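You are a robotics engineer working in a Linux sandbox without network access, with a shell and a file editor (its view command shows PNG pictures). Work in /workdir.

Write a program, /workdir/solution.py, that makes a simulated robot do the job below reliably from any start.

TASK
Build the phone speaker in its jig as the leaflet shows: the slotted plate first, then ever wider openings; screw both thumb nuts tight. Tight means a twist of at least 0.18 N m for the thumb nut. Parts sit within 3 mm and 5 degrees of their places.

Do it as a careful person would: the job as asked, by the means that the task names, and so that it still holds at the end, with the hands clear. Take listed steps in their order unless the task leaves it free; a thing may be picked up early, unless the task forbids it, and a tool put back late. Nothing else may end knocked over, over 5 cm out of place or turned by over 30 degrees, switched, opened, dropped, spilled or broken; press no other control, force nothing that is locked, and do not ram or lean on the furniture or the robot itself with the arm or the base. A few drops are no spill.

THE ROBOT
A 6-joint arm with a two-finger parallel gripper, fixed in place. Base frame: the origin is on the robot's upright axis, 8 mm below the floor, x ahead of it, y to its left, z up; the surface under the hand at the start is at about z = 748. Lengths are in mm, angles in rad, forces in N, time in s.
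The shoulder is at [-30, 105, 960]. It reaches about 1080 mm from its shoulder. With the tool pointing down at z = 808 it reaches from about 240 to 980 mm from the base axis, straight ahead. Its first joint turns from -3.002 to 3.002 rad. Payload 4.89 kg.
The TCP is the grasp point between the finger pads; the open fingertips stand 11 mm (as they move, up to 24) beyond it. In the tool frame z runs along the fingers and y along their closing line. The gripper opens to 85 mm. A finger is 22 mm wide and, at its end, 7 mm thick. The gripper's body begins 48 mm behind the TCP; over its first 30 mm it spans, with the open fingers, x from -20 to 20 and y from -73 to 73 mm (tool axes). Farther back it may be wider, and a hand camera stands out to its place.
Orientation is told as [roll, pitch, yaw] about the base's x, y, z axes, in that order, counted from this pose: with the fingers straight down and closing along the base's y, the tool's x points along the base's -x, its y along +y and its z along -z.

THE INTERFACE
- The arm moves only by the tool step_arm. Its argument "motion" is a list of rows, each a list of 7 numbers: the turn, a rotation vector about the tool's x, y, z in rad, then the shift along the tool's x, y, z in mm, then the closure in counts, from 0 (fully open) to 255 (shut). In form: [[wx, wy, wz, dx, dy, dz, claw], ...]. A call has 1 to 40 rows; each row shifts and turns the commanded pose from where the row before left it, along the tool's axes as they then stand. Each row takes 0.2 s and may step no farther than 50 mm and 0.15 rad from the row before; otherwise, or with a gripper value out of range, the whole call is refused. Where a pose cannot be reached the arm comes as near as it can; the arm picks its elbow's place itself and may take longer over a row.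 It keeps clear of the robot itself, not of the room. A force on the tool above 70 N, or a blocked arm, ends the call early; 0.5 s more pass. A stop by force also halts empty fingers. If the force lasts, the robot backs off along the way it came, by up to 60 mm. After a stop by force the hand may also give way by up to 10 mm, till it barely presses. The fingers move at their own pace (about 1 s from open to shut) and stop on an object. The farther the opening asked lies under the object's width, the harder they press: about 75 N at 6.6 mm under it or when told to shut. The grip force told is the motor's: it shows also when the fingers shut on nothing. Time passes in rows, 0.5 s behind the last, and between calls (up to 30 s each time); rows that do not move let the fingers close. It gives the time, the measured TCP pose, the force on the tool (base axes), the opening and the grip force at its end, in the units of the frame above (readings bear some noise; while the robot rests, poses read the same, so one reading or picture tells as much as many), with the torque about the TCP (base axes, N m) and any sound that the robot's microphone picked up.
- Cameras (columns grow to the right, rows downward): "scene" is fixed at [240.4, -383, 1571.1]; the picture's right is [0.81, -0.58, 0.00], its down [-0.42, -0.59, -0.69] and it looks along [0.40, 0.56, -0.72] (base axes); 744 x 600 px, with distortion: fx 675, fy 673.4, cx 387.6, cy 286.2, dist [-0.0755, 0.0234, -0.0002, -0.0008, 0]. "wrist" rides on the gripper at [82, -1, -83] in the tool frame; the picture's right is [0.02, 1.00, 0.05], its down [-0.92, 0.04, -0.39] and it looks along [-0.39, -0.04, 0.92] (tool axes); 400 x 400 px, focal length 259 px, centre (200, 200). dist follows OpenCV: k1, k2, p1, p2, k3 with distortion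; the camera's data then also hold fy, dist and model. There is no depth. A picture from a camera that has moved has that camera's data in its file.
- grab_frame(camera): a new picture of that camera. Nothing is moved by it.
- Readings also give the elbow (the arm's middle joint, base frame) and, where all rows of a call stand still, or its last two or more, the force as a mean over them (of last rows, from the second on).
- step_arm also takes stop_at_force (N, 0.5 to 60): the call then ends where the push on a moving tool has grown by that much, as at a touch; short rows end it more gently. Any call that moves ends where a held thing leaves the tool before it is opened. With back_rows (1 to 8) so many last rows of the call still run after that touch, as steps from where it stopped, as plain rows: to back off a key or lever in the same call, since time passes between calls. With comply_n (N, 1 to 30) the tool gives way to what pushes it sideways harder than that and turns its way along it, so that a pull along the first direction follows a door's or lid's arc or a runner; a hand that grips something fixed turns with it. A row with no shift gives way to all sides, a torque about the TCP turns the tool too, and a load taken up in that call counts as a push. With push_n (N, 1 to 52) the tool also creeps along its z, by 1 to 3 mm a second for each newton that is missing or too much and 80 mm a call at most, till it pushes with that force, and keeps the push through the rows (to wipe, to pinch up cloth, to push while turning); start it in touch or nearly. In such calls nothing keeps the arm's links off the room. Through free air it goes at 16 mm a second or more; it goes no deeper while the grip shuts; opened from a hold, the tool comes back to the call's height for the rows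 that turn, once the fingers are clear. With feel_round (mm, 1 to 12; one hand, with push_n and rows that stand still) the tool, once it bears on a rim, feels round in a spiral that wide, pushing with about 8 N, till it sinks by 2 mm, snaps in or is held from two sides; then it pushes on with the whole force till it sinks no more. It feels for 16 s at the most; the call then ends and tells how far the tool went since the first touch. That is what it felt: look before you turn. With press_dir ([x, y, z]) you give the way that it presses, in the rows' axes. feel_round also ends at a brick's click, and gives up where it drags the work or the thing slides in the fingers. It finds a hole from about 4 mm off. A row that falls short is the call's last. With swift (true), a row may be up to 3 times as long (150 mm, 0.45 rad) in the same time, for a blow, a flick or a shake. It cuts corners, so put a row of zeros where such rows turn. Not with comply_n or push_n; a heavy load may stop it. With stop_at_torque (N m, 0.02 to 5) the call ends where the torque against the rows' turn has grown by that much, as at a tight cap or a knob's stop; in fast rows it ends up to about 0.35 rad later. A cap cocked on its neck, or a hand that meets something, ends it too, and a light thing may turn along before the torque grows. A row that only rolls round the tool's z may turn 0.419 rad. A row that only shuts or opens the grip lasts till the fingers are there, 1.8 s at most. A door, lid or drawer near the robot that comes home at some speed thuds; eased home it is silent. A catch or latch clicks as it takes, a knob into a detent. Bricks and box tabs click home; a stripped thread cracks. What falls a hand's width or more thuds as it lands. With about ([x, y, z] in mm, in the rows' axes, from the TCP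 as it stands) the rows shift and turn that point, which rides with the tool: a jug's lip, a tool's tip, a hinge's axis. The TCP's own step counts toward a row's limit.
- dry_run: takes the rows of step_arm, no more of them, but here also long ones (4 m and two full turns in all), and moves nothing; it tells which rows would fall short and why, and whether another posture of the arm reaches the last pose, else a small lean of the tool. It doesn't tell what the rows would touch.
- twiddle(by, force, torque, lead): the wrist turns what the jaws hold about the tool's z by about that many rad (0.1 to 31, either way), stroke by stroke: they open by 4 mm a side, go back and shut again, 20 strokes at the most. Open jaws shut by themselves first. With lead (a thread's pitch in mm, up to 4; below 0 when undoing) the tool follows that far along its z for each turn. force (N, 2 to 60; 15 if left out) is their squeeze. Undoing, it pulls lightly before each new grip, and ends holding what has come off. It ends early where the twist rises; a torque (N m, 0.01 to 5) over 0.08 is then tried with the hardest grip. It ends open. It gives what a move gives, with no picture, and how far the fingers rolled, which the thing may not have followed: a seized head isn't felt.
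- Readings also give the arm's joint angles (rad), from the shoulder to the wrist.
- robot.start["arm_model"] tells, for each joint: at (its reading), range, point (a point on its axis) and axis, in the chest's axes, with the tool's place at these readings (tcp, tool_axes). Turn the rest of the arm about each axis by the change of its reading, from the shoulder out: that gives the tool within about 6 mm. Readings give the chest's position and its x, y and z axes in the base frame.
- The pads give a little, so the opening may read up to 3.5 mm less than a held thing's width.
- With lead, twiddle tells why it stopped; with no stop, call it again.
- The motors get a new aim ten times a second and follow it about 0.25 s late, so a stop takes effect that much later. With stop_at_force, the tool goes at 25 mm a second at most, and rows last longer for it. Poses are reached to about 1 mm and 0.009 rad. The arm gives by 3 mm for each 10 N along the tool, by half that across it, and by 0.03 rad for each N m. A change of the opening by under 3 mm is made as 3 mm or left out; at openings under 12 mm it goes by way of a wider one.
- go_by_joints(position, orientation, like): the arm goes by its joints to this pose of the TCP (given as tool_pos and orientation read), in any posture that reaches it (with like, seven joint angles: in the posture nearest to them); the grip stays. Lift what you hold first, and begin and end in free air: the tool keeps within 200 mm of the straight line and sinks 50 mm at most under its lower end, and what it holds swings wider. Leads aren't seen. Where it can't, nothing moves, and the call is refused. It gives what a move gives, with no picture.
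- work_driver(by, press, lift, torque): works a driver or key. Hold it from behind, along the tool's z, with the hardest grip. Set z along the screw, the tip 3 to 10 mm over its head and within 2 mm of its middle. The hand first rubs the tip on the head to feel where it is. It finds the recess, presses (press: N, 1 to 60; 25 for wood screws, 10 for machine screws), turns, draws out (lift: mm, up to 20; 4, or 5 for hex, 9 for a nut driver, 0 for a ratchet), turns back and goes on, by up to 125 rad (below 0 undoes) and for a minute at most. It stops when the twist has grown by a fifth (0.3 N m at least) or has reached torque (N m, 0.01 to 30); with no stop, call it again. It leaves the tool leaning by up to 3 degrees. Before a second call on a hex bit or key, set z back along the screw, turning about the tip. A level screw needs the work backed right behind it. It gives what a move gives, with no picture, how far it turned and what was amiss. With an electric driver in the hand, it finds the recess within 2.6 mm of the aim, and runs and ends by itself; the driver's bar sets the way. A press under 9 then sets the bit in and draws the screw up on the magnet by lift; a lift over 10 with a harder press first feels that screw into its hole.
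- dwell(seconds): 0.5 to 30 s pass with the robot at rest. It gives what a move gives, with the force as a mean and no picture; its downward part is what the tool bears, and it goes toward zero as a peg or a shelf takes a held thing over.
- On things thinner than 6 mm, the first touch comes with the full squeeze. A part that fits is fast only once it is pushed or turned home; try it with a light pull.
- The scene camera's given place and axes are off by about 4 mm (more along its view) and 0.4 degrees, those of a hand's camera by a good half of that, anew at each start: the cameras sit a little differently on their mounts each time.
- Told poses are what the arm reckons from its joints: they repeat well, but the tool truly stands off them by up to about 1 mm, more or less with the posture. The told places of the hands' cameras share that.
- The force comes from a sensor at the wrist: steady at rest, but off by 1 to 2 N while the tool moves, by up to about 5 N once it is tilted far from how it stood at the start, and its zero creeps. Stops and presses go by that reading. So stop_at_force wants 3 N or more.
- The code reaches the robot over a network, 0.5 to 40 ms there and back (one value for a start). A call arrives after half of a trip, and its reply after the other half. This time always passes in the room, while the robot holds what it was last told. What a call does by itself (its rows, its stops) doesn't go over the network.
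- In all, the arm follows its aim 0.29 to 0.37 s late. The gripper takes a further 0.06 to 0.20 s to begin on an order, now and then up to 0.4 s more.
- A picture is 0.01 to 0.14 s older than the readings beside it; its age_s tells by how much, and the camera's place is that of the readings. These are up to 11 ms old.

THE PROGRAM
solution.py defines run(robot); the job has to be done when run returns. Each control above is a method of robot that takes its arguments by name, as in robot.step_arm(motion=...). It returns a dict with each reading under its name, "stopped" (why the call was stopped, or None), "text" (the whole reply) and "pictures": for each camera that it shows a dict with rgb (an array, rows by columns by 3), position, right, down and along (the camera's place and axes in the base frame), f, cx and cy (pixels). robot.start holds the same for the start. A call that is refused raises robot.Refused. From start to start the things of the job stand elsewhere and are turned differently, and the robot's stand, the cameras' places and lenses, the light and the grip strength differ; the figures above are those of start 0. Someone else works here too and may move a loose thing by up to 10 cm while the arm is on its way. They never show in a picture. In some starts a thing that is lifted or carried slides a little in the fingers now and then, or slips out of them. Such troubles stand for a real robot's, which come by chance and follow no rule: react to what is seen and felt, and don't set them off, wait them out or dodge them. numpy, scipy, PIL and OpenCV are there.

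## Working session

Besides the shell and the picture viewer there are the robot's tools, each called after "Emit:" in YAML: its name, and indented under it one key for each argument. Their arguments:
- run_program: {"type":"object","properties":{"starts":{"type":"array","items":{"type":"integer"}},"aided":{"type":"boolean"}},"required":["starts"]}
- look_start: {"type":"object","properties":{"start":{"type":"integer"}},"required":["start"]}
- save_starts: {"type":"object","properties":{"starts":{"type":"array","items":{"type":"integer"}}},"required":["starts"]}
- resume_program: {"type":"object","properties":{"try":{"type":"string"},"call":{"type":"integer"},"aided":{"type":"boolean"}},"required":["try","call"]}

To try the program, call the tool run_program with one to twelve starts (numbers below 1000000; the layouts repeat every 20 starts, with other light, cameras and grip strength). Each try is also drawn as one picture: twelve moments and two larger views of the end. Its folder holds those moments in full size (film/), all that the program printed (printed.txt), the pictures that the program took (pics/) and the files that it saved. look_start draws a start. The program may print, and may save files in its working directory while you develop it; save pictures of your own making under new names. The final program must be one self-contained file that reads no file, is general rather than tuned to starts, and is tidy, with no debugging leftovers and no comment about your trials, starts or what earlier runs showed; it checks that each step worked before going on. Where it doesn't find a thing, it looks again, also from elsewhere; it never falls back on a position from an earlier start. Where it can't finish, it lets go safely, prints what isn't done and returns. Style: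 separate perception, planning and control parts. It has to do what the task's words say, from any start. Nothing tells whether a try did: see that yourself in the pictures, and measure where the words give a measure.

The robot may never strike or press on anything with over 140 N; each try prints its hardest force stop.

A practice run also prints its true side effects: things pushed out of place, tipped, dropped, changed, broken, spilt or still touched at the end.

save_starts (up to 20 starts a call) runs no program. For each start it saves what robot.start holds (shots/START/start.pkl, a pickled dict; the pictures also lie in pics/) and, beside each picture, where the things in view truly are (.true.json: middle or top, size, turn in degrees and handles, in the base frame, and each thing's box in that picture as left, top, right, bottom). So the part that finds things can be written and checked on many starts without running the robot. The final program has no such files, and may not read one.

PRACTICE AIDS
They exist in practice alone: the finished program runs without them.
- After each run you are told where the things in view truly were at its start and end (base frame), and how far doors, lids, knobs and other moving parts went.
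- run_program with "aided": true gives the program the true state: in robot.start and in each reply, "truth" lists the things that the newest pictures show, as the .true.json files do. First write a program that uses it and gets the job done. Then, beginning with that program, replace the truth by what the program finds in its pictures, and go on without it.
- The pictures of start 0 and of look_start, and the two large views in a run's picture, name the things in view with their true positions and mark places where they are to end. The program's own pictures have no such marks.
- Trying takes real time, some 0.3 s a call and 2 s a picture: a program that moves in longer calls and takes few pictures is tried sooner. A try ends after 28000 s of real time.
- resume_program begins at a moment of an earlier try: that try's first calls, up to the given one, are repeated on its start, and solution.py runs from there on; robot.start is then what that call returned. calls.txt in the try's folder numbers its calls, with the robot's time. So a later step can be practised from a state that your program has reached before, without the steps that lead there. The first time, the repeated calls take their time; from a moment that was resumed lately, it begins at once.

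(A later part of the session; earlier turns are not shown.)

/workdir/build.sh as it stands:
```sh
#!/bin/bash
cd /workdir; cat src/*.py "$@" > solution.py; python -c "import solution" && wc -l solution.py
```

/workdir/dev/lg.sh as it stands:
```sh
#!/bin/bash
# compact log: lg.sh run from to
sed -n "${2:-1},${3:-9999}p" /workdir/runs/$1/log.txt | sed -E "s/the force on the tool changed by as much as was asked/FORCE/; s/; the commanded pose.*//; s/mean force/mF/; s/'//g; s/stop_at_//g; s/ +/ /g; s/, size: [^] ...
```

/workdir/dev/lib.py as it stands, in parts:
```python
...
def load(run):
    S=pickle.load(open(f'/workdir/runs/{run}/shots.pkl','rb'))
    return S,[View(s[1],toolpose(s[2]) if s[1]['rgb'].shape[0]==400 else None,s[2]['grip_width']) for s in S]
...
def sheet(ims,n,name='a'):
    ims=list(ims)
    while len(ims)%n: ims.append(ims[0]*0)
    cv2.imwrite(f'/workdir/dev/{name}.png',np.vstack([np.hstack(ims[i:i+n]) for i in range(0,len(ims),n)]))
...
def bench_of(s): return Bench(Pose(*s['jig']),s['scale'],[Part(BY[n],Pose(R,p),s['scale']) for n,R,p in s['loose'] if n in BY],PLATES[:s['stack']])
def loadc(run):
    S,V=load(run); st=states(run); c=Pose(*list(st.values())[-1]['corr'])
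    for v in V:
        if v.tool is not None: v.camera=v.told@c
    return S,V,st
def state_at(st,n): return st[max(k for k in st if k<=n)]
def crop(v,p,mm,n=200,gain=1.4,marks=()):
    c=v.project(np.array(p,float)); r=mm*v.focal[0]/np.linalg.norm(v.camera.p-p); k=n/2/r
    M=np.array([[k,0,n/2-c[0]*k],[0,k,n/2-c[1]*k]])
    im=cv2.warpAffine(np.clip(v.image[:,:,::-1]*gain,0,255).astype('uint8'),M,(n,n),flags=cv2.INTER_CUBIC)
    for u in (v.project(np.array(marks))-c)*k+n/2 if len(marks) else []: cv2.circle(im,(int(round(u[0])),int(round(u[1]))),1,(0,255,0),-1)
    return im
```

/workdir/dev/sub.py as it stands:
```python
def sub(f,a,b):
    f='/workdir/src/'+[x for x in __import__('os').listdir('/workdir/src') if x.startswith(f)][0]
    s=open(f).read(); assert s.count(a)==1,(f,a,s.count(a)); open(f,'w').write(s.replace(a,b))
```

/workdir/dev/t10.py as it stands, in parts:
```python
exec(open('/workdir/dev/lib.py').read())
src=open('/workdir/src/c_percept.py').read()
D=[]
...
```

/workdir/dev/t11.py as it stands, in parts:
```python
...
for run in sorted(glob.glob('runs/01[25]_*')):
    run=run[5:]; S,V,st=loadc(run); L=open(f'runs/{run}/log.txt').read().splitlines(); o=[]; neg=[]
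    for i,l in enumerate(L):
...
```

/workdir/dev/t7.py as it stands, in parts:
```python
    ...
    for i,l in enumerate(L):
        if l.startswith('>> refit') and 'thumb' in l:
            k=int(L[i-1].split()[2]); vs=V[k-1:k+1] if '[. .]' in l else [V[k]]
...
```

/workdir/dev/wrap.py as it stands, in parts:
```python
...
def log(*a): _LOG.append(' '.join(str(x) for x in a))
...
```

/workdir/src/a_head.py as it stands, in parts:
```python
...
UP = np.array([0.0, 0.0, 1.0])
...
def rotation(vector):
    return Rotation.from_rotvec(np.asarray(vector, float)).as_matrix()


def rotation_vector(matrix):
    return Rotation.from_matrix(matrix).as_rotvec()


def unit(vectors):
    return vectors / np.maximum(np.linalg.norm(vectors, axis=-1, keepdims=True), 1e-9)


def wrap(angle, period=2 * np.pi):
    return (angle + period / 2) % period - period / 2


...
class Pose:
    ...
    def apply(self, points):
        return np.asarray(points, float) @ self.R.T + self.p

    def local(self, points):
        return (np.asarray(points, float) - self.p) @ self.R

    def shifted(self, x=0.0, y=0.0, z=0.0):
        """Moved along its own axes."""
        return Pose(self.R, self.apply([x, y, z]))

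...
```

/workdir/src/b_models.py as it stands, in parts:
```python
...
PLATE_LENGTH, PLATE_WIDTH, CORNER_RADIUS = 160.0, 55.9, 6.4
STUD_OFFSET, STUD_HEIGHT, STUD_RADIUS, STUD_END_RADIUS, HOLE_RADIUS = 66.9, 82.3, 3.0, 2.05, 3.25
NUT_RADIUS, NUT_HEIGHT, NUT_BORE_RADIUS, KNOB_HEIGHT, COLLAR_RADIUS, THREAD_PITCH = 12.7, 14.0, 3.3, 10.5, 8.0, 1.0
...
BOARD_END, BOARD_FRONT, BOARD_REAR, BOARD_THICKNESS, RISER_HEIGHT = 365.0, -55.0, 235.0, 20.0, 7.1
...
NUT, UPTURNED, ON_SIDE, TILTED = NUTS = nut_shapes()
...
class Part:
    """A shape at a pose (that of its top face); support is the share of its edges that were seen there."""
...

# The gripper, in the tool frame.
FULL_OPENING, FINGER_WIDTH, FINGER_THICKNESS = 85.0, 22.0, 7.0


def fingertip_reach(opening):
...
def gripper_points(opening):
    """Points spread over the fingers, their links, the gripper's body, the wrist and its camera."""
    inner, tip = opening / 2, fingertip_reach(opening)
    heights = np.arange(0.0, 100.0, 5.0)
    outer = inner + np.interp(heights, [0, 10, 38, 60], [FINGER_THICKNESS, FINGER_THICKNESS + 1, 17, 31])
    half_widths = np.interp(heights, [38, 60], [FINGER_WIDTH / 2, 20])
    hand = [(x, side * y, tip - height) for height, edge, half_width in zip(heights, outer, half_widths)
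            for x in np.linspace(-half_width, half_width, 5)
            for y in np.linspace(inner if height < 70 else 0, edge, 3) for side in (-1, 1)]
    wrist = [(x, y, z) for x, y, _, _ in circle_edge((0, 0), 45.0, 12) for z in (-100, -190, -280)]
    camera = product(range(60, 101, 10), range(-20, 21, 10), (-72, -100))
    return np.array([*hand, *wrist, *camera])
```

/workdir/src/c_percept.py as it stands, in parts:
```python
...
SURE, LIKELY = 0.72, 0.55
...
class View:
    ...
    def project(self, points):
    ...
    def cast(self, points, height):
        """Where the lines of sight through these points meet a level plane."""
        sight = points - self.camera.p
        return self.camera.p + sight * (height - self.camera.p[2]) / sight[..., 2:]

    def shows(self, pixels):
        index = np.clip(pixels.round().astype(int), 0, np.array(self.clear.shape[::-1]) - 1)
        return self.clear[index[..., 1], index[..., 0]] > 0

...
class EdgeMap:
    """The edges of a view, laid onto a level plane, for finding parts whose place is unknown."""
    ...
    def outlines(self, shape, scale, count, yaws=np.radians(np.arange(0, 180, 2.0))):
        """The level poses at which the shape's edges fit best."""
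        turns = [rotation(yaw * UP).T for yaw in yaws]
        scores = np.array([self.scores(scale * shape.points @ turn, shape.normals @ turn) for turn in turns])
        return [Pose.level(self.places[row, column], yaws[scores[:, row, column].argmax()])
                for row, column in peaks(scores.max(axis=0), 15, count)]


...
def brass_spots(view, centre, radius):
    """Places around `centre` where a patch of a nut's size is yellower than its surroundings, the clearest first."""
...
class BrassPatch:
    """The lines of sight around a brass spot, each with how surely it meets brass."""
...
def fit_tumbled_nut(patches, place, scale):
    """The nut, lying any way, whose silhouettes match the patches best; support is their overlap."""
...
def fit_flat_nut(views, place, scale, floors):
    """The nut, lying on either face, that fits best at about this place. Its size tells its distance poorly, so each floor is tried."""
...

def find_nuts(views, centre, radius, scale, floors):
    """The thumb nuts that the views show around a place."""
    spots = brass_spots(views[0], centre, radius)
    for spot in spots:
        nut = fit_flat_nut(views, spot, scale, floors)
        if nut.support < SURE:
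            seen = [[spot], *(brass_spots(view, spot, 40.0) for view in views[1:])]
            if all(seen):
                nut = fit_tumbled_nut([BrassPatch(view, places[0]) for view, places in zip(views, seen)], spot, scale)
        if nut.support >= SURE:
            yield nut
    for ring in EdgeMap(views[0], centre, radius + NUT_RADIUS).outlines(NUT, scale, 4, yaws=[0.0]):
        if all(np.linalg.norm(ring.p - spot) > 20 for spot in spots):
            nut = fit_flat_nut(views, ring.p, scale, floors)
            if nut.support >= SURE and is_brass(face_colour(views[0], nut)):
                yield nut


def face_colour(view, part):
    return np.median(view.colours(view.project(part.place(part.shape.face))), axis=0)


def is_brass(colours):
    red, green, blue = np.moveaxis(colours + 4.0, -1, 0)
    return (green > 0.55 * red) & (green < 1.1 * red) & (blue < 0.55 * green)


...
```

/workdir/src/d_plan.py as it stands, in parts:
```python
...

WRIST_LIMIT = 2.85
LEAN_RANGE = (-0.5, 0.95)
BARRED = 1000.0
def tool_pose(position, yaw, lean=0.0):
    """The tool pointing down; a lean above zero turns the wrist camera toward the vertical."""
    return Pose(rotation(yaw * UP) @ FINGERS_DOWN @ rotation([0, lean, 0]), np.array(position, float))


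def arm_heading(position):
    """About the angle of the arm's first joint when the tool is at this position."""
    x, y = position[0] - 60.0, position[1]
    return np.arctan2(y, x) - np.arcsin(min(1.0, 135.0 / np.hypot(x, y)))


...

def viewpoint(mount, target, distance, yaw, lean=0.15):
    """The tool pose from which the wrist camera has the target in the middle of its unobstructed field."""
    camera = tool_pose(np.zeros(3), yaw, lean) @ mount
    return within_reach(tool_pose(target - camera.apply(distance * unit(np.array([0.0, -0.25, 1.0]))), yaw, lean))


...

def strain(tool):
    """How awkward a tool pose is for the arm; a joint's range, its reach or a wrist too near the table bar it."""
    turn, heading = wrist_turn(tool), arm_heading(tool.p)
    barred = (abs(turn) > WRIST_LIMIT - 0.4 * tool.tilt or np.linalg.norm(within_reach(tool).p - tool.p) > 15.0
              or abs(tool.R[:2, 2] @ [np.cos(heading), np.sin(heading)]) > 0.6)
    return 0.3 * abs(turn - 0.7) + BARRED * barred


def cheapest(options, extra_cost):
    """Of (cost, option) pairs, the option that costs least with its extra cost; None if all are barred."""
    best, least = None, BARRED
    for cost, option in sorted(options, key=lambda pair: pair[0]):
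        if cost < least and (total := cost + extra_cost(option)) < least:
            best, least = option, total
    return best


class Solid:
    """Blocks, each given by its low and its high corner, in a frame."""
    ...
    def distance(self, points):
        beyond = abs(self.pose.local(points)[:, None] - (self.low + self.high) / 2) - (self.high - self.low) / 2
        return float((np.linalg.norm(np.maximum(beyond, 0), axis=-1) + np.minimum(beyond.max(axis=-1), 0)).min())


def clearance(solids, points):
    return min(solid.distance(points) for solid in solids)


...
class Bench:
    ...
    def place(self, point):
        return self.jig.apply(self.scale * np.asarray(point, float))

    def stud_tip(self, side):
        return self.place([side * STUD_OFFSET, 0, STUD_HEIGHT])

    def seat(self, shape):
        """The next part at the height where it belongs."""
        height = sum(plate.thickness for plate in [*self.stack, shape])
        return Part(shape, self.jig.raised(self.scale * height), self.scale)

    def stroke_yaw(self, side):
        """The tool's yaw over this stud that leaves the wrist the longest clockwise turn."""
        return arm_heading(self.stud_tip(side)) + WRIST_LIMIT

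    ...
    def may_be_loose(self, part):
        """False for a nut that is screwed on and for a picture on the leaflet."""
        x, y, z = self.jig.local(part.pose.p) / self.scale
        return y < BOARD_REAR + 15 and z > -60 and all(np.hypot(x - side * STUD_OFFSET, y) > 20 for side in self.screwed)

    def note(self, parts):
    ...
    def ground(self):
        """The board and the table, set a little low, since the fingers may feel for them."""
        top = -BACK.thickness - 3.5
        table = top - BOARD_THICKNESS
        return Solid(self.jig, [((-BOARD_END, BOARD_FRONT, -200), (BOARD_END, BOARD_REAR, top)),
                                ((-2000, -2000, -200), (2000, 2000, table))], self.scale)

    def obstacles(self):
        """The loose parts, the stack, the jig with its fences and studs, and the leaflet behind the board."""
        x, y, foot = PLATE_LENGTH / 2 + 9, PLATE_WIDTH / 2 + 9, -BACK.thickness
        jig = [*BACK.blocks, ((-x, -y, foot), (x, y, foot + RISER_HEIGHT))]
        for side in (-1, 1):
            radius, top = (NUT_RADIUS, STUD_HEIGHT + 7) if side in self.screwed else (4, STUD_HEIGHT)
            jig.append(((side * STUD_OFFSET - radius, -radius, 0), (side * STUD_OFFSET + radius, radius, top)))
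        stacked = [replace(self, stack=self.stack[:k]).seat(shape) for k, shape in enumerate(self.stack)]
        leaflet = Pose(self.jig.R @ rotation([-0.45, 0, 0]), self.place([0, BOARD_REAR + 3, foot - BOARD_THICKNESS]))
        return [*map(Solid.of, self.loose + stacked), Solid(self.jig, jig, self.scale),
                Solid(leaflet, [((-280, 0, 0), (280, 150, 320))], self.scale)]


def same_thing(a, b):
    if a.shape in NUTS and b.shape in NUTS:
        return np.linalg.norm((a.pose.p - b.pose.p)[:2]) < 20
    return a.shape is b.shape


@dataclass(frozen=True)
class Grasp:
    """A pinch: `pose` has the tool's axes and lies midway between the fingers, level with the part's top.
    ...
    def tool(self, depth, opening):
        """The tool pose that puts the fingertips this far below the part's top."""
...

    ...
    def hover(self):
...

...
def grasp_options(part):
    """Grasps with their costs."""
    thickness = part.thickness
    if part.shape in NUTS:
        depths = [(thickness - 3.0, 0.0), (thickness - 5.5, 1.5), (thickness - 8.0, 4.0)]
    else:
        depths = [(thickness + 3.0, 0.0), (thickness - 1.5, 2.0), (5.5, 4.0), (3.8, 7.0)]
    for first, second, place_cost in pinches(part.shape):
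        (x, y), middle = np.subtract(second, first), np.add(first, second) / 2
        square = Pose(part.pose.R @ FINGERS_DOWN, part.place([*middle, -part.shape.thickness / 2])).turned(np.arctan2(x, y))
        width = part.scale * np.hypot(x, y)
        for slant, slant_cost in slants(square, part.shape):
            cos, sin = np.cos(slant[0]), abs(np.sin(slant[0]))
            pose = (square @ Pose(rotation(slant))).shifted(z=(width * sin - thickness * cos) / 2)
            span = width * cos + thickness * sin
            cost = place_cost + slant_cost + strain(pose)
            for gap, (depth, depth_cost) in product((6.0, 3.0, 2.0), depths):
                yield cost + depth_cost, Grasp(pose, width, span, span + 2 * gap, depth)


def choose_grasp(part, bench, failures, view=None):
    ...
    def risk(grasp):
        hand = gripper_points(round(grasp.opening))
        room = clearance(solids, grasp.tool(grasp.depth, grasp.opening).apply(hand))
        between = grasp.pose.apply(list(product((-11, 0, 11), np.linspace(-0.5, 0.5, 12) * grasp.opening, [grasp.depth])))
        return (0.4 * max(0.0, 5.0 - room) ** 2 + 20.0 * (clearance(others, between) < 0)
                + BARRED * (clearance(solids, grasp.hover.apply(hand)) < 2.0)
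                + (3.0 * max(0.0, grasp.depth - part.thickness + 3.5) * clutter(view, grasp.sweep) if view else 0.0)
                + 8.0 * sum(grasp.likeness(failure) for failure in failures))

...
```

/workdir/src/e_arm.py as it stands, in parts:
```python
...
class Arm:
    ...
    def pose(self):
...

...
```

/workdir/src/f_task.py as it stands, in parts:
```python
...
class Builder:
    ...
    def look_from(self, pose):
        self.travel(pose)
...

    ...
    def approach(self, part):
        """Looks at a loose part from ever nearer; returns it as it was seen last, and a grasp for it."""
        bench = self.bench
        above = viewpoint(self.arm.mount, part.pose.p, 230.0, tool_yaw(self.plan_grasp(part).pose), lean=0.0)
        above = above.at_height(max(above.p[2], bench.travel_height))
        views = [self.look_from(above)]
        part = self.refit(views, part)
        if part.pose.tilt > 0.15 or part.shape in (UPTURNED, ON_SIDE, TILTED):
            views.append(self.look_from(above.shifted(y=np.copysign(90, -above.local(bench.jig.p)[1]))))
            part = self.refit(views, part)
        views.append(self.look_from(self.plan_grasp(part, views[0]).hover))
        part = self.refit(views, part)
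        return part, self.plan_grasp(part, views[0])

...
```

Emit:
run_program:
  starts: [124,125,126,127]
  aided: true

```text
start 124: the program ran to its end; ended at 2189 s after 1166 calls; force stops 0; side effects: none; picture: runs/016_start124/film.png
truly, at the start (base frame, mm): phone slot plate middle [499.0, 763.0, 768.0], turned -31.0 degrees; horn plate middle [753.0, 449.0, 766.0], turned 116.0 degrees; horn plate middle [656.0, 378.0, 766.0], turned -45.0 degrees; horn plate middle [376.0, 635.0, 766.0], turned -42.0 degrees; horn plate middle [611.0, 316.0, 766.0], turned 136.0 degrees; horn plate middle [618.0, 583.0, 766.0], turned 126.0 degrees; horn plate middle [446.0, 686.0, 766.0], turned 144.0 degrees; horn plate middle [555.0, 542.0, 766.0], turned -53.0 degrees; thumb nut middle [313.0, 751.0, 762.0], turned -175.0 degrees; thumb nut middle [698.0, 239.0, 762.0], turned -56.0 degrees
truly, at the end (base frame, mm): phone slot plate middle [474.0, 482.0, 773.0], turned -54.0 degrees; horn plate middle [474.0, 482.0, 783.0], turned 126.0 degrees; horn plate middle [474.0, 482.0, 792.0], turned -54.0 degrees; horn plate middle [474.0, 483.0, 801.0], turned -54.0 degrees; horn plate middle [474.0, 483.0, 810.0], turned 126.0 degrees; horn plate middle [474.0, 482.0, 819.0], turned 126.0 degrees; horn plate middle [475.0, 482.0, 827.0], turned 126.0 degrees; horn plate middle [475.0, 482.0, 836.0], turned -54.0 degrees; thumb nut middle [507.0, 704.0, 762.0], turned -122.0 degrees; thumb nut middle [513.0, 429.0, 847.0], turned 28.0 degrees; speaker leaflet middle [740.0, 711.0, 868.0], turned -53.0 degrees; grey project board middle [546.0, 535.0, 749.0], turned -53.0 degrees; speaker back middle [474.0, 482.0, 802.0],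 turned -54.0 degrees
Not done: second thumb nut (the nut could not be screwed down).

start 125: the program ran to its end; ended at 1266 s after 718 calls; force stops 0; side effects: speaker nut1 was dropped, not set down; picture: runs/016_start125/film.png
truly, at the start (base frame, mm): phone slot plate middle [763.0, 136.0, 773.0], turned 152.0 degrees; horn plate middle [846.0, 184.0, 772.0], turned 137.0 degrees; horn plate middle [473.0, 416.0, 772.0], turned -56.0 degrees; horn plate middle [735.0, 359.0, 772.0], turned -56.0 degrees; horn plate middle [557.0, 480.0, 772.0], turned -69.0 degrees; horn plate middle [682.0, 66.0, 770.0], turned 144.0 degrees; horn plate middle [636.0, 515.0, 772.0], turned 102.0 degrees; horn plate middle [665.0, 311.0, 772.0], turned -56.0 degrees; thumb nut middle [456.0, 522.0, 768.0], turned -69.0 degrees; thumb nut middle [777.0, 22.0, 768.0], turned 111.0 degrees; speaker back middle [585.0, 256.0, 806.0], turned -56.0 degrees; grey project board middle [655.0, 304.0, 756.0], turned -56.0 degrees
truly, at the end (base frame, mm): phone slot plate middle [585.0, 256.0, 778.0], turned -56.0 degrees; horn plate middle [584.0, 255.0, 788.0], turned -56.0 degrees; horn plate middle [585.0, 256.0, 797.0], turned -56.0 degrees; horn plate middle [584.0, 256.0, 805.0], turned -56.0 degrees; horn plate middle [584.0, 256.0, 814.0], turned -56.0 degrees; horn plate middle [585.0, 256.0, 822.0], turned -56.0 degrees; horn plate middle [585.0, 256.0, 831.0], turned 124.0 degrees; horn plate middle [585.0, 256.0, 839.0], turned -56.0 degrees; thumb nut middle [620.0, 203.0, 850.0], turned -141.0 degrees; thumb nut middle [643.0, 263.0, 768.0], turned -135.0 degrees; speaker back middle [584.0, 256.0, 806.0], turned -56.0 degrees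; grey project board middle [655.0, 304.0, 756.0], turned -56.0 degrees; speaker leaflet middle [889.0, 410.0, 875.0], turned -55.0 degrees
truly, parts that move: brown carton right top flap turns from 90 (shut) to 0 (open) degrees: -0 at the start, -0 to -0 on the way, -0 at the end; brown carton right wall turns from 90 (shut) to 0 (open) degrees: 2 at the start, 2 to 2 on the way, 2 at the end; brown carton back top flap turns from 90 (shut) to 0 (open) degrees: 0 at the start, 0 to 0 on the way, 0 at the end; brown carton back wall turns from 90 (shut) to 0 (open) degrees: 178 at the start, 178 to 178 on the way, 178 at the end; brown carton right bottom flap turns from 90 (shut) to 0 (open) degrees: -0 at the start, -0 to -0 on the way, -0 at the end; brown carton back bottom flap turns from 90 (shut) to 0 (open) degrees: 0 at the start, 0 to 0 on the way, 0 at the end
Not done: second thumb nut (the nut could not be screwed down).

start 126: the program ran to its end; ended at 1078 s after 628 calls; force stops 0; side effects: none; picture: runs/016_start126/film.png
truly, at the start (base frame, mm): phone slot plate middle [664.0, 194.0, 765.0], turned 72.0 degrees; horn plate middle [554.0, 224.0, 763.0], turned -95.0 degrees; horn plate middle [716.0, -213.0, 763.0], turned -113.0 degrees; horn plate middle [512.0, -197.0, 763.0], turned -87.0 degrees; horn plate middle [733.0, -34.0, 763.0], turned 98.0 degrees; horn plate middle [749.0, 192.0, 763.0], turned -96.0 degrees; horn plate middle [642.0, -10.0, 763.0], turned 87.0 degrees; horn plate middle [609.0, -189.0, 763.0], turned -102.0 degrees; thumb nut middle [593.0, 332.0, 759.0], turned -86.0 degrees; thumb nut middle [544.0, -329.0, 759.0], turned -162.0 degrees; speaker back middle [541.0, 11.0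, 798.0], turned -96.0 degrees; grey project board middle [629.0, 2.0, 746.0], turned -96.0 degrees
truly, at the end (base frame, mm): phone slot plate middle [541.0, 11.0, 769.0], turned -96.0 degrees; horn plate middle [541.0, 11.0, 780.0], turned -96.0 degrees; horn plate middle [540.0, 11.0, 789.0], turned -96.0 degrees; horn plate middle [540.0, 10.0, 797.0], turned 84.0 degrees; horn plate middle [540.0, 10.0, 806.0], turned 84.0 degrees; horn plate middle [540.0, 10.0, 815.0], turned -96.0 degrees; horn plate middle [541.0, 10.0, 824.0], turned 84.0 degrees; horn plate middle [540.0, 11.0, 833.0], turned -96.0 degrees; thumb nut middle [533.0, -55.0, 844.0], turned -125.0 degrees
truly, parts that move: brown carton right wall turns from 90 (shut) to 0 (open) degrees: 2 at the start, 2 to 2 on the way, 2 at the end; brown carton back top flap turns from 90 (shut) to 0 (open) degrees: 0 at the start, 0 to 0 on the way, 0 at the end; brown carton right bottom flap turns from 90 (shut) to 0 (open) degrees: -0 at the start, -0 to -0 on the way, -0 at the end
Not done: second thumb nut (the nut could not be screwed down).

start 127: the program ran to its end; ended at 1124 s after 666 calls; force stops 0; side effects: none; picture: runs/016_start127/film.png
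truly, at the start (base frame, mm): phone slot plate middle [633.0, -108.0, 776.0], turned 96.0 degrees; horn plate middle [560.0, 288.0, 774.0], turned 102.0 degrees; horn plate middle [829.0, -82.0, 774.0], turned 100.0 degrees; horn plate middle [777.0, 132.0, 774.0], turned 99.0 degrees; horn plate middle [641.0, 300.0, 774.0], turned -78.0 degrees; horn plate middle [750.0, 327.0, 774.0], turned -78.0 degrees; horn plate middle [737.0, -93.0, 774.0], turned -78.0 degrees; horn plate middle [703.0, 109.0, 774.0], turned -78.0 degrees; thumb nut middle [586.0, 438.0, 770.0], turned 86.0 degrees; thumb nut middle [695.0, -240.0, 770.0], turned -67.0 degrees; speaker back middle [603.0, 88.0, 810.0], turned -78.0 degrees
truly, at the end (base frame, mm): phone slot plate middle [603.0, 89.0, 780.0], turned -79.0 degrees; horn plate middle [602.0, 89.0, 791.0], turned 101.0 degrees; horn plate middle [603.0, 88.0, 800.0], turned 101.0 degrees; horn plate middle [603.0, 88.0, 808.0], turned 101.0 degrees; horn plate middle [603.0, 89.0, 817.0], turned -79.0 degrees; horn plate middle [603.0, 89.0, 826.0], turned -79.0 degrees; horn plate middle [603.0, 89.0, 835.0], turned -79.0 degrees; horn plate middle [604.0, 89.0, 844.0], turned -79.0 degrees; thumb nut middle [590.0, 154.0, 856.0], turned -39.0 degrees; thumb nut middle [616.0, 23.0, 856.0], turned 125.0 degrees; speaker back middle [603.0, 89.0, 810.0], turned -79.0 degrees; grey project board middle [691.0, 106.0, 757.0], turned -78.0 degrees; speaker leaflet middle [934.0, 192.0, 876.0], turned -77.0 degrees
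The speaker is built and both thumb nuts are tight.
```

```bash
cd /workdir; python dev/ns.py runs/016_*
```

```text
016_start124 
  NUT N.00(t0 s58) N.00 DROP; N.00(t0 s62) N.00 DROP; N.00(t0 s67) N.99 DROP; U.97(t180 s72) U.97 U.97(t180 s74) put; U.95(t180 s79) U.97 U.97(t180 s81) put; U.98(t180 s86) U.99 U.99(t180 s88) put; U.95(t180 s93) U.95 U.95(t180 s95) put; U.92(t180 s100) U.94 U.94(t180 s102) put; U.97(t180 s107) U.98 U.98(t180 s109) put; U.97(t180 s114) U.99 U.99(t180 s116) put; U.97(t180 s121) U.98 U.97(t180 s123) put; U.93(t180 s128) U.92 U.93(t180 s130) put; U.93(t180 s135) U.95 U.95(t180 s137) U.97(t180 s141) U.97 U.97(t180 s143) put; U.97(t180 s148) U.98 U.98(none s150) [pick fingers did not close o s150 l1031] U.97(t180 s154) [pick a place is out of arm's s154 l1052] N.98(t0 s160) N.99 H [-0.18 -0.16 12.97] [ 0.29 -0.67]  -134.84 s0.95>  nut_is_down True  
  NUT U.98(t180 s166) [pick a place is out of arm's s166 l1251] U.98(t180 s178) [pick a place is out of arm's s178 l1297] U.98(t180 s190) [pick a place is out of arm's s190 l1342] U.95(t180 s202) [pick a place is out of arm's s202 l1388] U.00(t180 s209) [pick a place is out of arm's s209 l1422] U.98(t180 s221) [pick a place is out of arm's s221 l1469] U.95(t180 s233) [pick a place is out of arm's s233 l1515] U.97(t180 s245) [pick a place is out of arm's s245 l1559] U.95(t180 s257) [pick a place is out of arm's s257 l1604] U.00(t180 s269) [pick a place is out of arm's s269 l1649] U.94(t180 s281) [pick a place is out of arm's s281 l1693] U.95(t180 s293) [pick a place is out of arm's s293 l1736] U.98(t180 s305) [pick a place is out of arm's s305 l1781] U.95(t180 s317) [pick a place is out of arm's s317 l1827] U.98(t180 s329) [pick a place is out of arm's s329 l1873] U.93(t180 s341) [pick a place is out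 of arm's s341 l1918] U.95(t180 s353) [pick a place is out of arm's s353 l1963] U.92(t180 s365) [pick a place is out of arm's s365 l2008] U.93(t180 s377) [pick a place is out of arm's s377 l2052] U.97(t180 s389) [pick a place is out of arm's s389 l2097]
016_start125 
  NUT N.00(t0 s58) N.95 DROP; N.00(t0 s62) N.97 DROP; N.00(t0 s67) N.97 DROP; N.00(t0 s72) [refit thumb nut is not where s73 l550] N.93(t0 s77) N.95 H [ 0.53 0.1 13.92] [-0.27 0.75]  -105.19 s0.97>  nut_is_down True  
  NUT [refit thumb nut on its side  s84 l732] [refit thumb nut on its side  s88 l753] [refit thumb nut on its side  s93 l777] [refit thumb nut on its side  s98 l801] U.96(t180 s106) U.95 U.97(t180 s108) [pick something is in fingers s108 l848] U.90(t180 s112) U.84 U.85(t180 s114) put; [refit thumb nut on its side  s118 l910] [refit thumb nut on its side  s121 l928] S.99(t90 s129) S.98 S.98(t90 s131) put; [refit thumb nut on its side  s135 l1008] [refit thumb nut on its side  s140 l1032] N.00(t0 s148) N.97 DROP; [refit thumb nut on its side  s152 l1101] N.00(t0 s160) N.98 DROP; [refit thumb nut on its side  s164 l1169] N.00(t0 s172) N.99 DROP; [refit thumb nut on its side  s176 l1237] N.78(t0 s182) [refit thumb nut is not where s183 l1269] N.88(t0 s195) [refit thumb nut is not where s196 l1319] N.90(t0 s208) [refit thumb nut is not where s209 l1368]
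016_start126 
  NUT N.00(t0 s59) N.93 DROP; N.97(t0 s63) N.98 DROP; nut_is_down True  
  NUT [pick there is no room for ha s69 l639] [refit thumb nut on its side  s73 l660] S.76(none s77) [pick a place is out of arm's s77 l684] S.76(none s81) [pick a place is out of arm's s81 l709] N.97(t0 s91) N.89 DROP; [pick there is no room for ha s94 l780] S.90(none s97) [refit thumb nut on its side  s98 l803] [pick there is no room for ha s102 l826] [pick there is no room for ha s104 l841] [pick there is no room for ha s107 l859] [pick there is no room for ha s109 l873] S.76(none s113) [pick a place is out of arm's s113 l896] [pick there is no room for ha s120 l927] [pick there is no room for ha s125 l954] [refit thumb nut on its side  s137 l1005] [pick there is no room for ha s146 l1046] [pick there is no room for ha s157 l1093] [pick there is no room for ha s162 l1121] [refit tilted thumb nut is no s170 l1157] [pick there is no room for ha s181 l1208]
016_start127 
  NUT T.93(t0 s58) T.93 S.91(t0 s60) put; N.00(t0 s64) N.90 DROP; U.93(t180 s69) U.93 U.94(t180 s71) [pick something is in fingers s71 l519] U.90(t180 s75) U.86 U.86(t180 s77) put; S.98(t90 s82) S.98 S.98(t90 s84) put; N.00(t0 s89) N.95 DROP; N.00(t0 s94) N.99 DROP; N.00(t0 s98) N.97 H [ 1.46 -0.26 10.94] [-0.37 0.03]  -165.12 s1.00>  nut_is_down True  
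  NUT N.00(t0 s105) N.96 DROP; N.00(t0 s110) N.99 DROP; N.00(t0 s115) N.98 DROP; N.98(t10 s120) N.82 H [-1.6 -0.6 16.48] [-1.36 -7.33]  -148.97 s0.81>  [start_thread part does not s s122 l997] put; N.98(t0 s127) N.94 H [ 1.59 -0.51 12.47] [ 0.28 -0.76]  -119.98 s0.95>  nut_is_down True 
```

```bash
cd /workdir && cat > dev/t8.py <<'E'
exec(open('/workdir/dev/lib.py').read())
import re
ims=[]
for run,ks in (('125',(73,84,88,183,196)),('126',(73,77,97,137,170)),('127',(58,59,60,71)),('124',(150,))):
    S,V,st=loadc('016_start'+run); L=open(f'runs/016_start{run}/log.txt').read().splitlines()
    for k in ks:
        i=[i for i,l in enumerate(L) if f' shot {k} ' in l][0]; p=np.array([float(x) for x in re.findall(r'-?\d+\.\d*',L[i+1])[:3]]); b=bench_of(state_at(st,S[k][0]))
        print(run,k,b.jig.local(p).round(),L[i+1][-8:]); ims.append(crop(V[k],p,50,220,1.3,marks=[p]))
sheet(ims,5)
E
python dev/t8.py; n=$(grep -n "shot 88 " runs/016_start124/log.txt | head -1 | cut -d: -f1);  dev/lg.sh 016_start124 $((n+2)) $((n+18)) 170
```

```text
125 73 [-231.   38.    2.]  s1.00>]
125 84 [-566.   40.   90.]  s0.95>]
125 88 [-692.  194.  124.]  s0.81>]
125 183 [27. 52.  2.]  s0.78>]
125 196 [27. 52.  2.]  s0.88>]
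126 73 [-636.   81.  148.]  s0.89>]
126 77 [-648.   46.  180.]  s0.83>]
126 97 [-662.   28.  184.]  s0.83>]
126 137 [285. 189. 134.]  s0.91>]
126 170 [179. 206. 118.]  s0.86>]
127 58 [340.  24.   2.]  s1.00>]
127 59 [340.  20.  20.]  s0.93>]
127 60 [339.  22.   6.]  s0.93>]
127 71 [-249.   31.    2.]  s0.93>]
124 150 [-220.  109.    2.]  s0.98>]
<< refit <upturned thumb nut [432.12 720.76 767.69] rv[-0. 0.] yaw -0.00 s0.99> 
<< choose_grasp <grasp [432.12 717.44 766.84] rv[-0. 28.65] yaw -90.00 w25.2 o29.2 d8.4> 
 #326 t493.1 step1 p[432.0,691.7,814.2] o[-0.002,-0.501,1.569] F[0.3,0.2,-0.4] T[-0.03,0.06,0.03] w29.9 g0.2 mF: [0.29,0.18,-0.56]
 #327 t495.4 step8 {force: 5} p[432.2,710.5,780.7] o[-0.002,-0.501,1.569] F[0.7,0.2,-1.2] T[0.02,0.11,0.06] w29.9 g0.0 
 #328 t496.3 step1 p[432.1,710.5,780.8] o[-0.002,-0.501,1.569] F[0.6,0.3,-1.2] T[0.01,0.1,0.05] w29.9 g0.0 
 #329 t497.2 step1 p[431.2,709.2,780.9] o[-0.002,-0.501,1.569] F[1.0,0.4,-1.4] T[0.01,0.15,0.07] w29.9 g0.1 
 #330 t498.1 step1 p[431.8,710.1,780.9] o[-0.002,-0.501,1.569] F[0.8,0.5,-1.5] T[0.0,0.12,0.06] w29.9 g0.2 
 #331 t499.8 step1 p[431.8,710.0,781.0] o[-0.002,-0.501,1.569] F[0.4,0.3,-1.6] T[0.03,0.07,0.04] w24.4 g47.9 mF: [0.57,0.56,-1.45]
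<< pick <upturned thumb nut [-3.05 0.01 16.84] rv[-28.7 -0.16] yaw -90.09 s0.99> 
>> put_down [<upturned thumb nut [-3.05 0.01 16.84] rv[-28.7 -0.16] yaw -90.09 s0.99>]
 #332 t504.5 step20 p[440.4,737.5,927.8] o[0.0,0.152,0.646] F[0.4,-0.6,-0.1] T[0.1,0.06,-0.04] w24.4 g47.1 mF: [-0.01,-0.79,0.13]
 #333 shot 89 wrist
<< choose_rest <[426.68 709.3 777.99] rv[ 0. -54.43] yaw -53.04> 
 #334 t506.7 step23 p[436.2,727.9,925.6] o[0.0,0.3,0.951] F[0.4,0.4,0.4] T[0.01,0.05,-0.02] w24.4 g48.5 out of reach,approached as far as the arm can: row 7 (row 7: joint
 #335 t514.5 step40 {force: 5} p[436.6,728.8,789.6] o[0.0,0.302,0.949] F[-0.1,-0.7,2.2] T[0.21,-0.04,-0.04] w24.4 g47.2 stopped in row 37: FORCE
 #336 t515.8 step1 p[436.6,728.7,789.7] o[0.0,0.302,0.949] F[0.2,-0.9,1.9] T[0.21,-0.01,-0.04] w32.8 g0.0 mF: [0.13,-0.85,1.99]
<< put_down None 
```

View /workdir/dev/a.png

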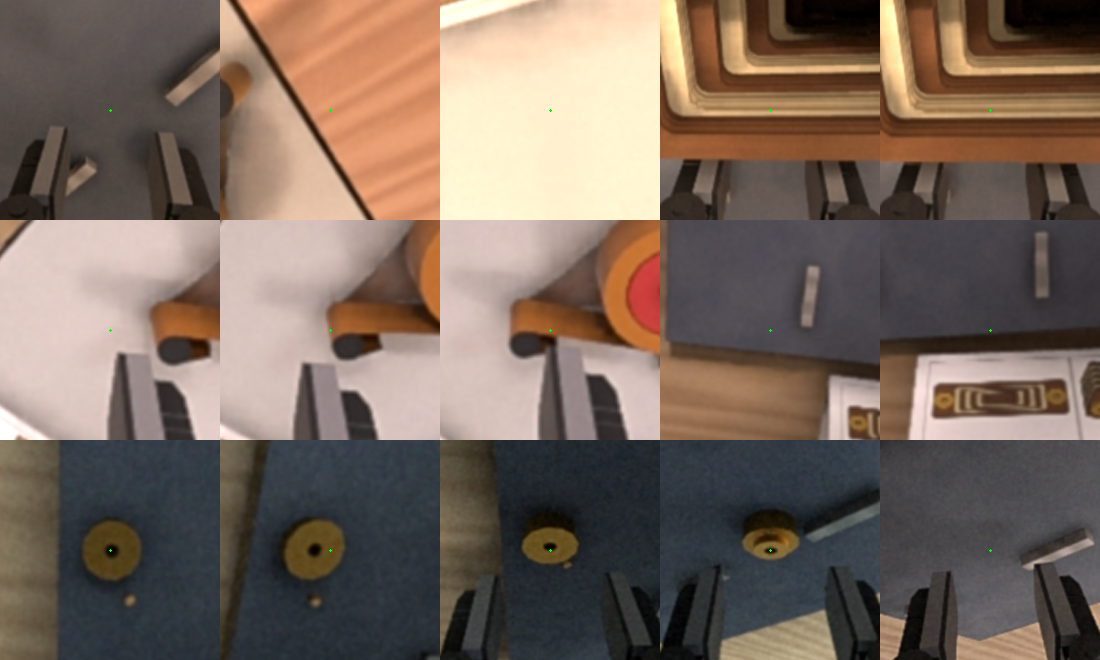

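```bash
cd /workdir && grep -h "out of reach" runs/016_*/log.txt | sed -E 's/ F\[.*out of reach,approached as far as the arm can//' | awk '{$1="";$2="";print}' | cut -c1-260 | awk 'NR<=13 && NR%2==1 || NR>30'; python - <<'E'
import pickle
s=pickle.load(open('/workdir/shots/4/start.pkl','rb')); print(s['arm_model'], s['joint angles'])
E
```

```text
  step23 p[436.9,727.3,925.8] o[0.002,0.302,0.957]: row 7 (row 7: joint 3 at its end (1 is at the shoulder); short by 0.0 mm and 0.07 rad)
  step23 p[436.2,727.9,925.6] o[0.0,0.3,0.951]: row 7 (row 7: joint 3 at its end (1 is at the shoulder); short by 0.0 mm and 0.07 rad)
  step23 p[437.1,727.6,925.5] o[0.006,0.302,0.957]: row 7 (row 7: joint 3 at its end (1 is at the shoulder); short by 0.0 mm and 0.07 rad)
  step23 p[436.4,728.0,926.0] o[-0.002,0.3,0.956]: row 7 (row 7: joint 3 at its end (1 is at the shoulder); short by 0.0 mm and 0.07 rad)
  step23 p[437.0,727.6,926.7] o[0.0,0.3,0.957]: row 7 (row 7: joint 3 at its end (1 is at the shoulder); short by 0.0 mm and 0.07 rad)
  step8 p[592.4,733.7,906.4] o[0.0,-0.005,1.567]: row 8 (row 8: joint 3 at its end (1 is at the shoulder); short by 12.0 mm and 0.0 rad)
  step7 p[507.7,786.3,908.0] o[-0.004,-0.002,2.557]: row 7 (row 7: joint 3 at its end (1 is at the shoulder); short by 23.0 mm and 0.0 rad)
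  step8 p[589.0,734.5,905.9] o[-0.002,0.0,1.573]: row 8 (row 8: joint 3 at its end (1 is at the shoulder); short by 11.0 mm and 0.0 rad)
  step8 p[577.2,662.4,1087.0] o[0.007,-0.002,0.393]: row 8 (row 8: joint 3 at its end (1 is at the shoulder); short by 10.0 mm and 0.0 rad)
  step8 p[565.9,668.6,1088.9] o[-0.002,0.0,0.363]: row 8 (row 8: joint 3 at its end (1 is at the shoulder); short by 15.0 mm and 0.0 rad)
  step8 p[576.0,662.5,1087.7] o[0.0,-0.002,0.395]: row 8 (row 8: joint 3 at its end (1 is at the shoulder); short by 10.0 mm and 0.0 rad)
{'at': [0.12147, 0.02059, 0.0, 1.82544, 1.84673, 1.5708, 0.12113], 'range': [[-2.96706, 2.96706], [-1.65806, 1.95477], [0.0, 0.0], [0.03491, 2.86234], [-1.15192, 4.76475], [-2.96706, 2.96706], [-3.05433, 3.05433]], 'point': [[60.0, 0.0, 0.0], [43.3, 137.0, 0.0], [43.3, 137.0, 0.0], [67.8, 8.0, 424.9], [442.3, 53.7, 318.4], [426.9, 179.8, 318.4], [526.2, 191.9, 218.4]], 'axis': [[0.0, 0.0, 1.0], [-0.1212, 0.9926, 0.0], [0.0, 0.0, 0.0], [-0.1212, 0.9926, 0.0], [0.1212, -0.9926, 0.0], [-0.9926, -0.1212, -0.0007], [0.0007, 0.0001, -1.0]], 'slides': [False, False, False, False, False, False, False], 'tcp': [526.3, 191.9, 76.4], 'tool_axes': [[-1.0, -0.0003, -0.0007], [-0.0003, 1.0, 0.0001], [0.0007, 0.0001, -1.0]]} [0.122, 0.021, 0.0, 1.826, 1.847, 1.571, 0.12]
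```

```bash
cd /workdir && python - <<'E'
exec(open('dev/sub.py').read())
s=open('src/d_plan.py').read()
a=s.index('def arm_heading'); b=s.index('def viewpoint')
s=s[:a]+'''class Posture:
    """How the arm stands at a tool pose: its first and last joints, and its forearm's end from the shoulder."""

    def __init__(self, tool):
        wrist = tool.apply(-TOOL_LENGTH * UP) - SHOULDER
        self.heading = np.arctan2(wrist[1], wrist[0]) - np.arcsin(min(1.0, ARM_OFFSET / np.hypot(*wrist[:2])))
        self.forward, across, _ = rotation(self.heading * UP).T
        link = unit(np.cross(across, tool.R[:, 2]))
        self.turn = np.arctan2(link @ tool.R[:, 1], link @ tool.R[:, 0])
        self.out, self.up = [self.forward, UP] @ (wrist + WRIST_LINK * link)


def within_reach(tool):
    """The pose, drawn toward the robot if the arm would have to stretch fully for it."""
    posture = Posture(tool)
    excess = posture.out - np.sqrt(max(0.0, ARM_REACH ** 2 - posture.up ** 2))
    return Pose(tool.R, tool.p - max(0.0, excess) * posture.forward)


def strain(tool):
    """How awkward a tool pose is for the arm; a joint's range, its reach or a forearm too near the table bar it."""
    posture = Posture(tool)
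    barred = (abs(posture.turn) > WRIST_LIMIT or np.hypot(posture.out, posture.up) > ARM_REACH
              or SHOULDER[2] + posture.up < tool.p[2] + 100.0)
    return 0.3 * abs(posture.turn - 0.7) + BARRED * barred


def interpolate(start, end, step):
    """Poses along the straight line to `end`, turning the way that keeps the last joint within its range."""
    before, after = Posture(start), Posture(end)
    sweep = after.turn - before.turn + wrap(after.heading - before.heading)
    lean = rotation_vector(start.R.T @ rotation(-sweep * UP) @ end.R)
    count = int(np.ceil(max(1, np.linalg.norm(end.p - start.p) / step, (abs(sweep) + np.linalg.norm(lean)) / 0.13)))
    return [Pose(rotation(share * sweep * UP) @ start.R @ rotation(share * lean), start.p + share * (end.p - start.p))
            for share in np.arange(1, count + 1) / count]


'''+s[b:]
a=s.rindex('def strain'); b=s.index('def cheapest'); s=s[:a]+s[b:]
open('src/d_plan.py','w').write(s)
sub('d','WRIST_LIMIT = 2.85\n','')
sub('b','''# The gripper, in the tool frame.''','''# The arm, with a little of its reach and of its last joint's range kept in reserve.
SHOULDER = np.array([60.0, 0.0, 960.0])
ARM_OFFSET, ARM_REACH, WRIST_LINK, TOOL_LENGTH, WRIST_LIMIT = 135.0, 795.0, 100.0, 242.0, 2.85

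# The gripper, in the tool frame.''')
sub('d','return arm_heading(self.stud_tip(side)) + WRIST_LIMIT','return Posture(tool_pose(self.stud_tip(side), 0.0)).heading + WRIST_LIMIT')
sub('d','''        """False for a nut that is screwed on and for a picture on the leaflet."""
        x, y, z = self.jig.local(part.pose.p) / self.scale
        return y < BOARD_REAR + 15 and z > -60 and all(np.hypot(x - side * STUD_OFFSET, y) > 20 for side in self.screwed)
''','''        """False for what is on the leaflet or far from the board, and for a nut that is screwed on or rests on nothing."""
        x, y, z = self.jig.local(part.pose.p) / self.scale
        if abs(x) > BOARD_END + 160 or y > BOARD_REAR + 15 or z < -50:
            return False
        return part.shape in PLATES or (all(np.hypot(x - side * STUD_OFFSET, y) > 20 for side in self.screwed)
                                        and clearance([self.ground(), *self.speaker()], [part.pose.p]) < 45)
''')
s=open('src/d_plan.py').read()
a=s.index('    def obstacles'); b=s.index('def same_thing')
s=s[:a]+'''    def speaker(self):
        """The back between the jig's fences, its studs and all that is on them."""
        x, y, foot = PLATE_LENGTH / 2 + 9, PLATE_WIDTH / 2 + 9, -BACK.thickness
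        blocks = [*BACK.blocks, ((-x, -y, foot), (x, y, foot + RISER_HEIGHT))]
        for side in (-1, 1):
            radius, top = (NUT_RADIUS, STUD_HEIGHT + 7) if side in self.screwed else (4, STUD_HEIGHT)
            blocks.append(((side * STUD_OFFSET - radius, -radius, 0), (side * STUD_OFFSET + radius, radius, top)))
        stacked = [replace(self, stack=self.stack[:k]).seat(shape) for k, shape in enumerate(self.stack)]
        return [Solid(self.jig, blocks, self.scale), *map(Solid.of, stacked)]

    def obstacles(self):
        """The loose parts, the speaker and the leaflet, which leans back behind the board."""
        foot = Pose(self.jig.R @ rotation([-0.45, 0, 0]), self.place([0, BOARD_REAR + 3, -BACK.thickness - BOARD_THICKNESS]))
        return [*map(Solid.of, self.loose), *self.speaker(), Solid(foot, [((-280, 0, 0), (280, 150, 320))], self.scale)]


'''+s[b:]
open('src/d_plan.py','w').write(s)
sub('d','''        return (0.4 * max(0.0, 5.0 - room) ** 2 + 20.0 * (clearance(others, between) < 0)
''','''        sight = np.linspace(grasp.pose.apply([10, 0, -5]), grasp.hover.apply(CAMERA_PLACE), 30)
        return (0.4 * max(0.0, 5.0 - room) ** 2
                + 20.0 * (clearance(others, between) < 0) + 6.0 * (clearance(others, sight) < 0)
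''')
sub('d','cost = place_cost + slant_cost + strain(pose)','cost = place_cost + slant_cost + strain(pose.shifted(z=-40))')
sub('b','''FULL_OPENING, FINGER_WIDTH, FINGER_THICKNESS = 85.0, 22.0, 7.0
''','''FULL_OPENING, FINGER_WIDTH, FINGER_THICKNESS = 85.0, 22.0, 7.0
CAMERA_PLACE = np.array([80.0, 0.0, -83.0])
''')
sub('b','camera = product(range(60, 101, 10), range(-20, 21, 10), (-72, -100))','camera = CAMERA_PLACE + list(product(range(-20, 21, 10), range(-20, 21, 10), (11, -17)))')
sub('f','views.append(self.look_from(above.shifted(y=np.copysign(90, -above.local(bench.jig.p)[1]))))','''aside = [within_reach(above.shifted(y=y)) for y in (-90, 90)]
            views.append(self.look_from(max(aside, key=lambda pose: 3 * distance(pose, above) + distance(pose, bench.jig))))''')
sub('a','''@dataclass(frozen=True)
class Pose:''','''def distance(a, b):
    return np.linalg.norm(a.p - b.p)


@dataclass(frozen=True)
class Pose:''')
s=open('src/c_percept.py').read()
a=s.index('def find_nuts'); b=s.index('def face_colour')
s=s[:a]+'''def find_nuts(views, centre, radius, scale, floors):
    """The thumb nuts that the views show around a place: by their edges if they lie flat, else by their colour."""
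    view = views[0]
    spots = brass_spots(view, centre, radius)
    for ring in EdgeMap(view, centre, radius + NUT_RADIUS).outlines(NUT, scale, 8, yaws=[0.0]):
        others = [spot for spot in spots if np.linalg.norm(spot - ring.p) > 15]
        if len(others) < len(spots) or is_brass(face_colour(view, Part(NUT, ring, scale))):
            nut = fit_flat_nut(views, ring.p, scale, floors)
            if nut.support > SURE:
                spots = others
                yield nut
    for spot in spots:
        seen = [[spot], *(brass_spots(other, spot, 40.0) for other in views[1:])]
        if all(seen):
            nut = fit_tumbled_nut([BrassPatch(view, places[0]) for view, places in zip(views, seen)], spot, scale)
            if nut.support > 0.85:
                flat = fit_flat_nut(views, nut.pose.p, scale, floors)
                yield flat if flat.support > SURE else nut


'''+s[b:]
open('src/c_percept.py','w').write(s)
E
./build.sh; cat > dev/t12.py <<'E'
exec(open('/workdir/dev/lib.py').read())
import collections,re
C=collections.Counter(); bad=[]; T0=time.time(); seen=set()
for run in sys.argv[1:]:
    run=run[5:]; S,V,st=loadc(run); L=open(f'runs/{run}/log.txt').read().splitlines(); cur=None; done=[]
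    for i,l in enumerate(L):
        if l.startswith('>> '): cur=l
        if l.startswith('>> add_nut [-1'): done=[1]
        if ' shot ' not in l or cur is None: continue
        k=int(l.split()[2]); b=bench_of(state_at(st,S[k][0])); b.screwed=done; v=V[k]
        T=[np.array(t['centre'],float) for t in S[k][3] or [] if t['name']=='thumb nut']; T=[c for c in T if not (done and np.linalg.norm((c-b.stud_tip(1))[:2])<5)]
        if L[i+1].startswith('>> refit') and 'thumb' in L[i+1]:
            n=L[i+1].split(']')[0].count('.'); p=np.array([float(x) for x in re.findall(r'-?\d+\.\d*',L[i+1])[:3]]); vs=[u for u in V[k-n+1:k+1] if unit(u.camera.p-p)[2]>.6]; r=35.; kind=f'refit{len(vs)}'
        elif cur.startswith('>> search [[thumb'): vs=[v]; p=v.cast(v.camera.apply([0,-.25,1]),b.board_height+10); r=330.; kind='search'
        else: continue
        key=(run,kind,tuple((v.camera.p/15).round()),tuple(np.round(np.ravel(T)/4)))
        if key in seen: continue
        seen.add(key)
        T=[c for c in T if abs(vs[0].cast(c,p[2])-p).max()<r and v.shows(v.project(c+np.array([[15,15,0],[-15,15,0],[15,-15,0],[-15,-15,0]]))).all()]
        F=[f for f in find_nuts(vs,p,r,b.scale,b.floors) if b.may_be_loose(f)]
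        for c in T:
            f=[f for f in F if np.linalg.norm((f.pose.p-c)[:2])<25]
            C[kind,'NUST'[NUTS.index(f[0].shape)] if f else 'miss']+=1
            if not f: bad.append(('miss',kind,run[-3:],k,b.jig.local(c).round().astype(int).tolist()))
        for f in F:
            if all(np.linalg.norm((f.pose.p-np.array(t['centre']))[:2])>25 for j in (k-1,k) for t in S[j][3] or [] if t['name']=='thumb nut'): bad.append(('false',kind,run[-3:],k,b.jig.local(f.pose.p).round().astype(int).tolist(),'NUST'[NUTS.index(f.shape)],round(float(f.support),2)))
print(sorted(C.items()),time.time()-T0); print(*[' '.join(map(str,x)).replace(', ',',') for x in bad],sep=' | ')
E
python dev/t12.py runs/016_* & python dev/t12.py runs/015_*; wait
```

```text
1594 solution.py
[(('refit1', 'N'), 26), (('refit1', 'S'), 2), (('refit1', 'U'), 13), (('refit2', 'N'), 24), (('refit2', 'S'), 4), (('refit2', 'U'), 18), (('refit2', 'miss'), 2), (('refit3', 'N'), 1), (('search', 'N'), 24), (('search', 'S'), 7), (('search', 'T'), 1), (('search', 'U'), 18), (('search', 'miss'), 5)] 262.32764959335327
miss refit2 125 183 [27,51,-4] | miss search 125 188 [27,51,-4] | miss search 125 192 [27,51,-4] | miss refit2 125 209 [28,51,-4] | miss search 126 119 [-3,-1,11] | miss search 126 125 [-3,-1,11] | miss search 126 134 [-3,-1,11]
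[(('refit1', 'N'), 16), (('refit1', 'S'), 29), (('refit1', 'T'), 1), (('refit1', 'U'), 4), (('refit2', 'N'), 14), (('refit2', 'S'), 15), (('refit2', 'U'), 4), (('search', 'N'), 11), (('search', 'S'), 47), (('search', 'T'), 3), (('search', 'U'), 1), (('search', 'miss'), 1)] 294.7658066749573
miss search 120 177 [216,120,0] | false search 120 177 [193,131,-10] S 0.97
```

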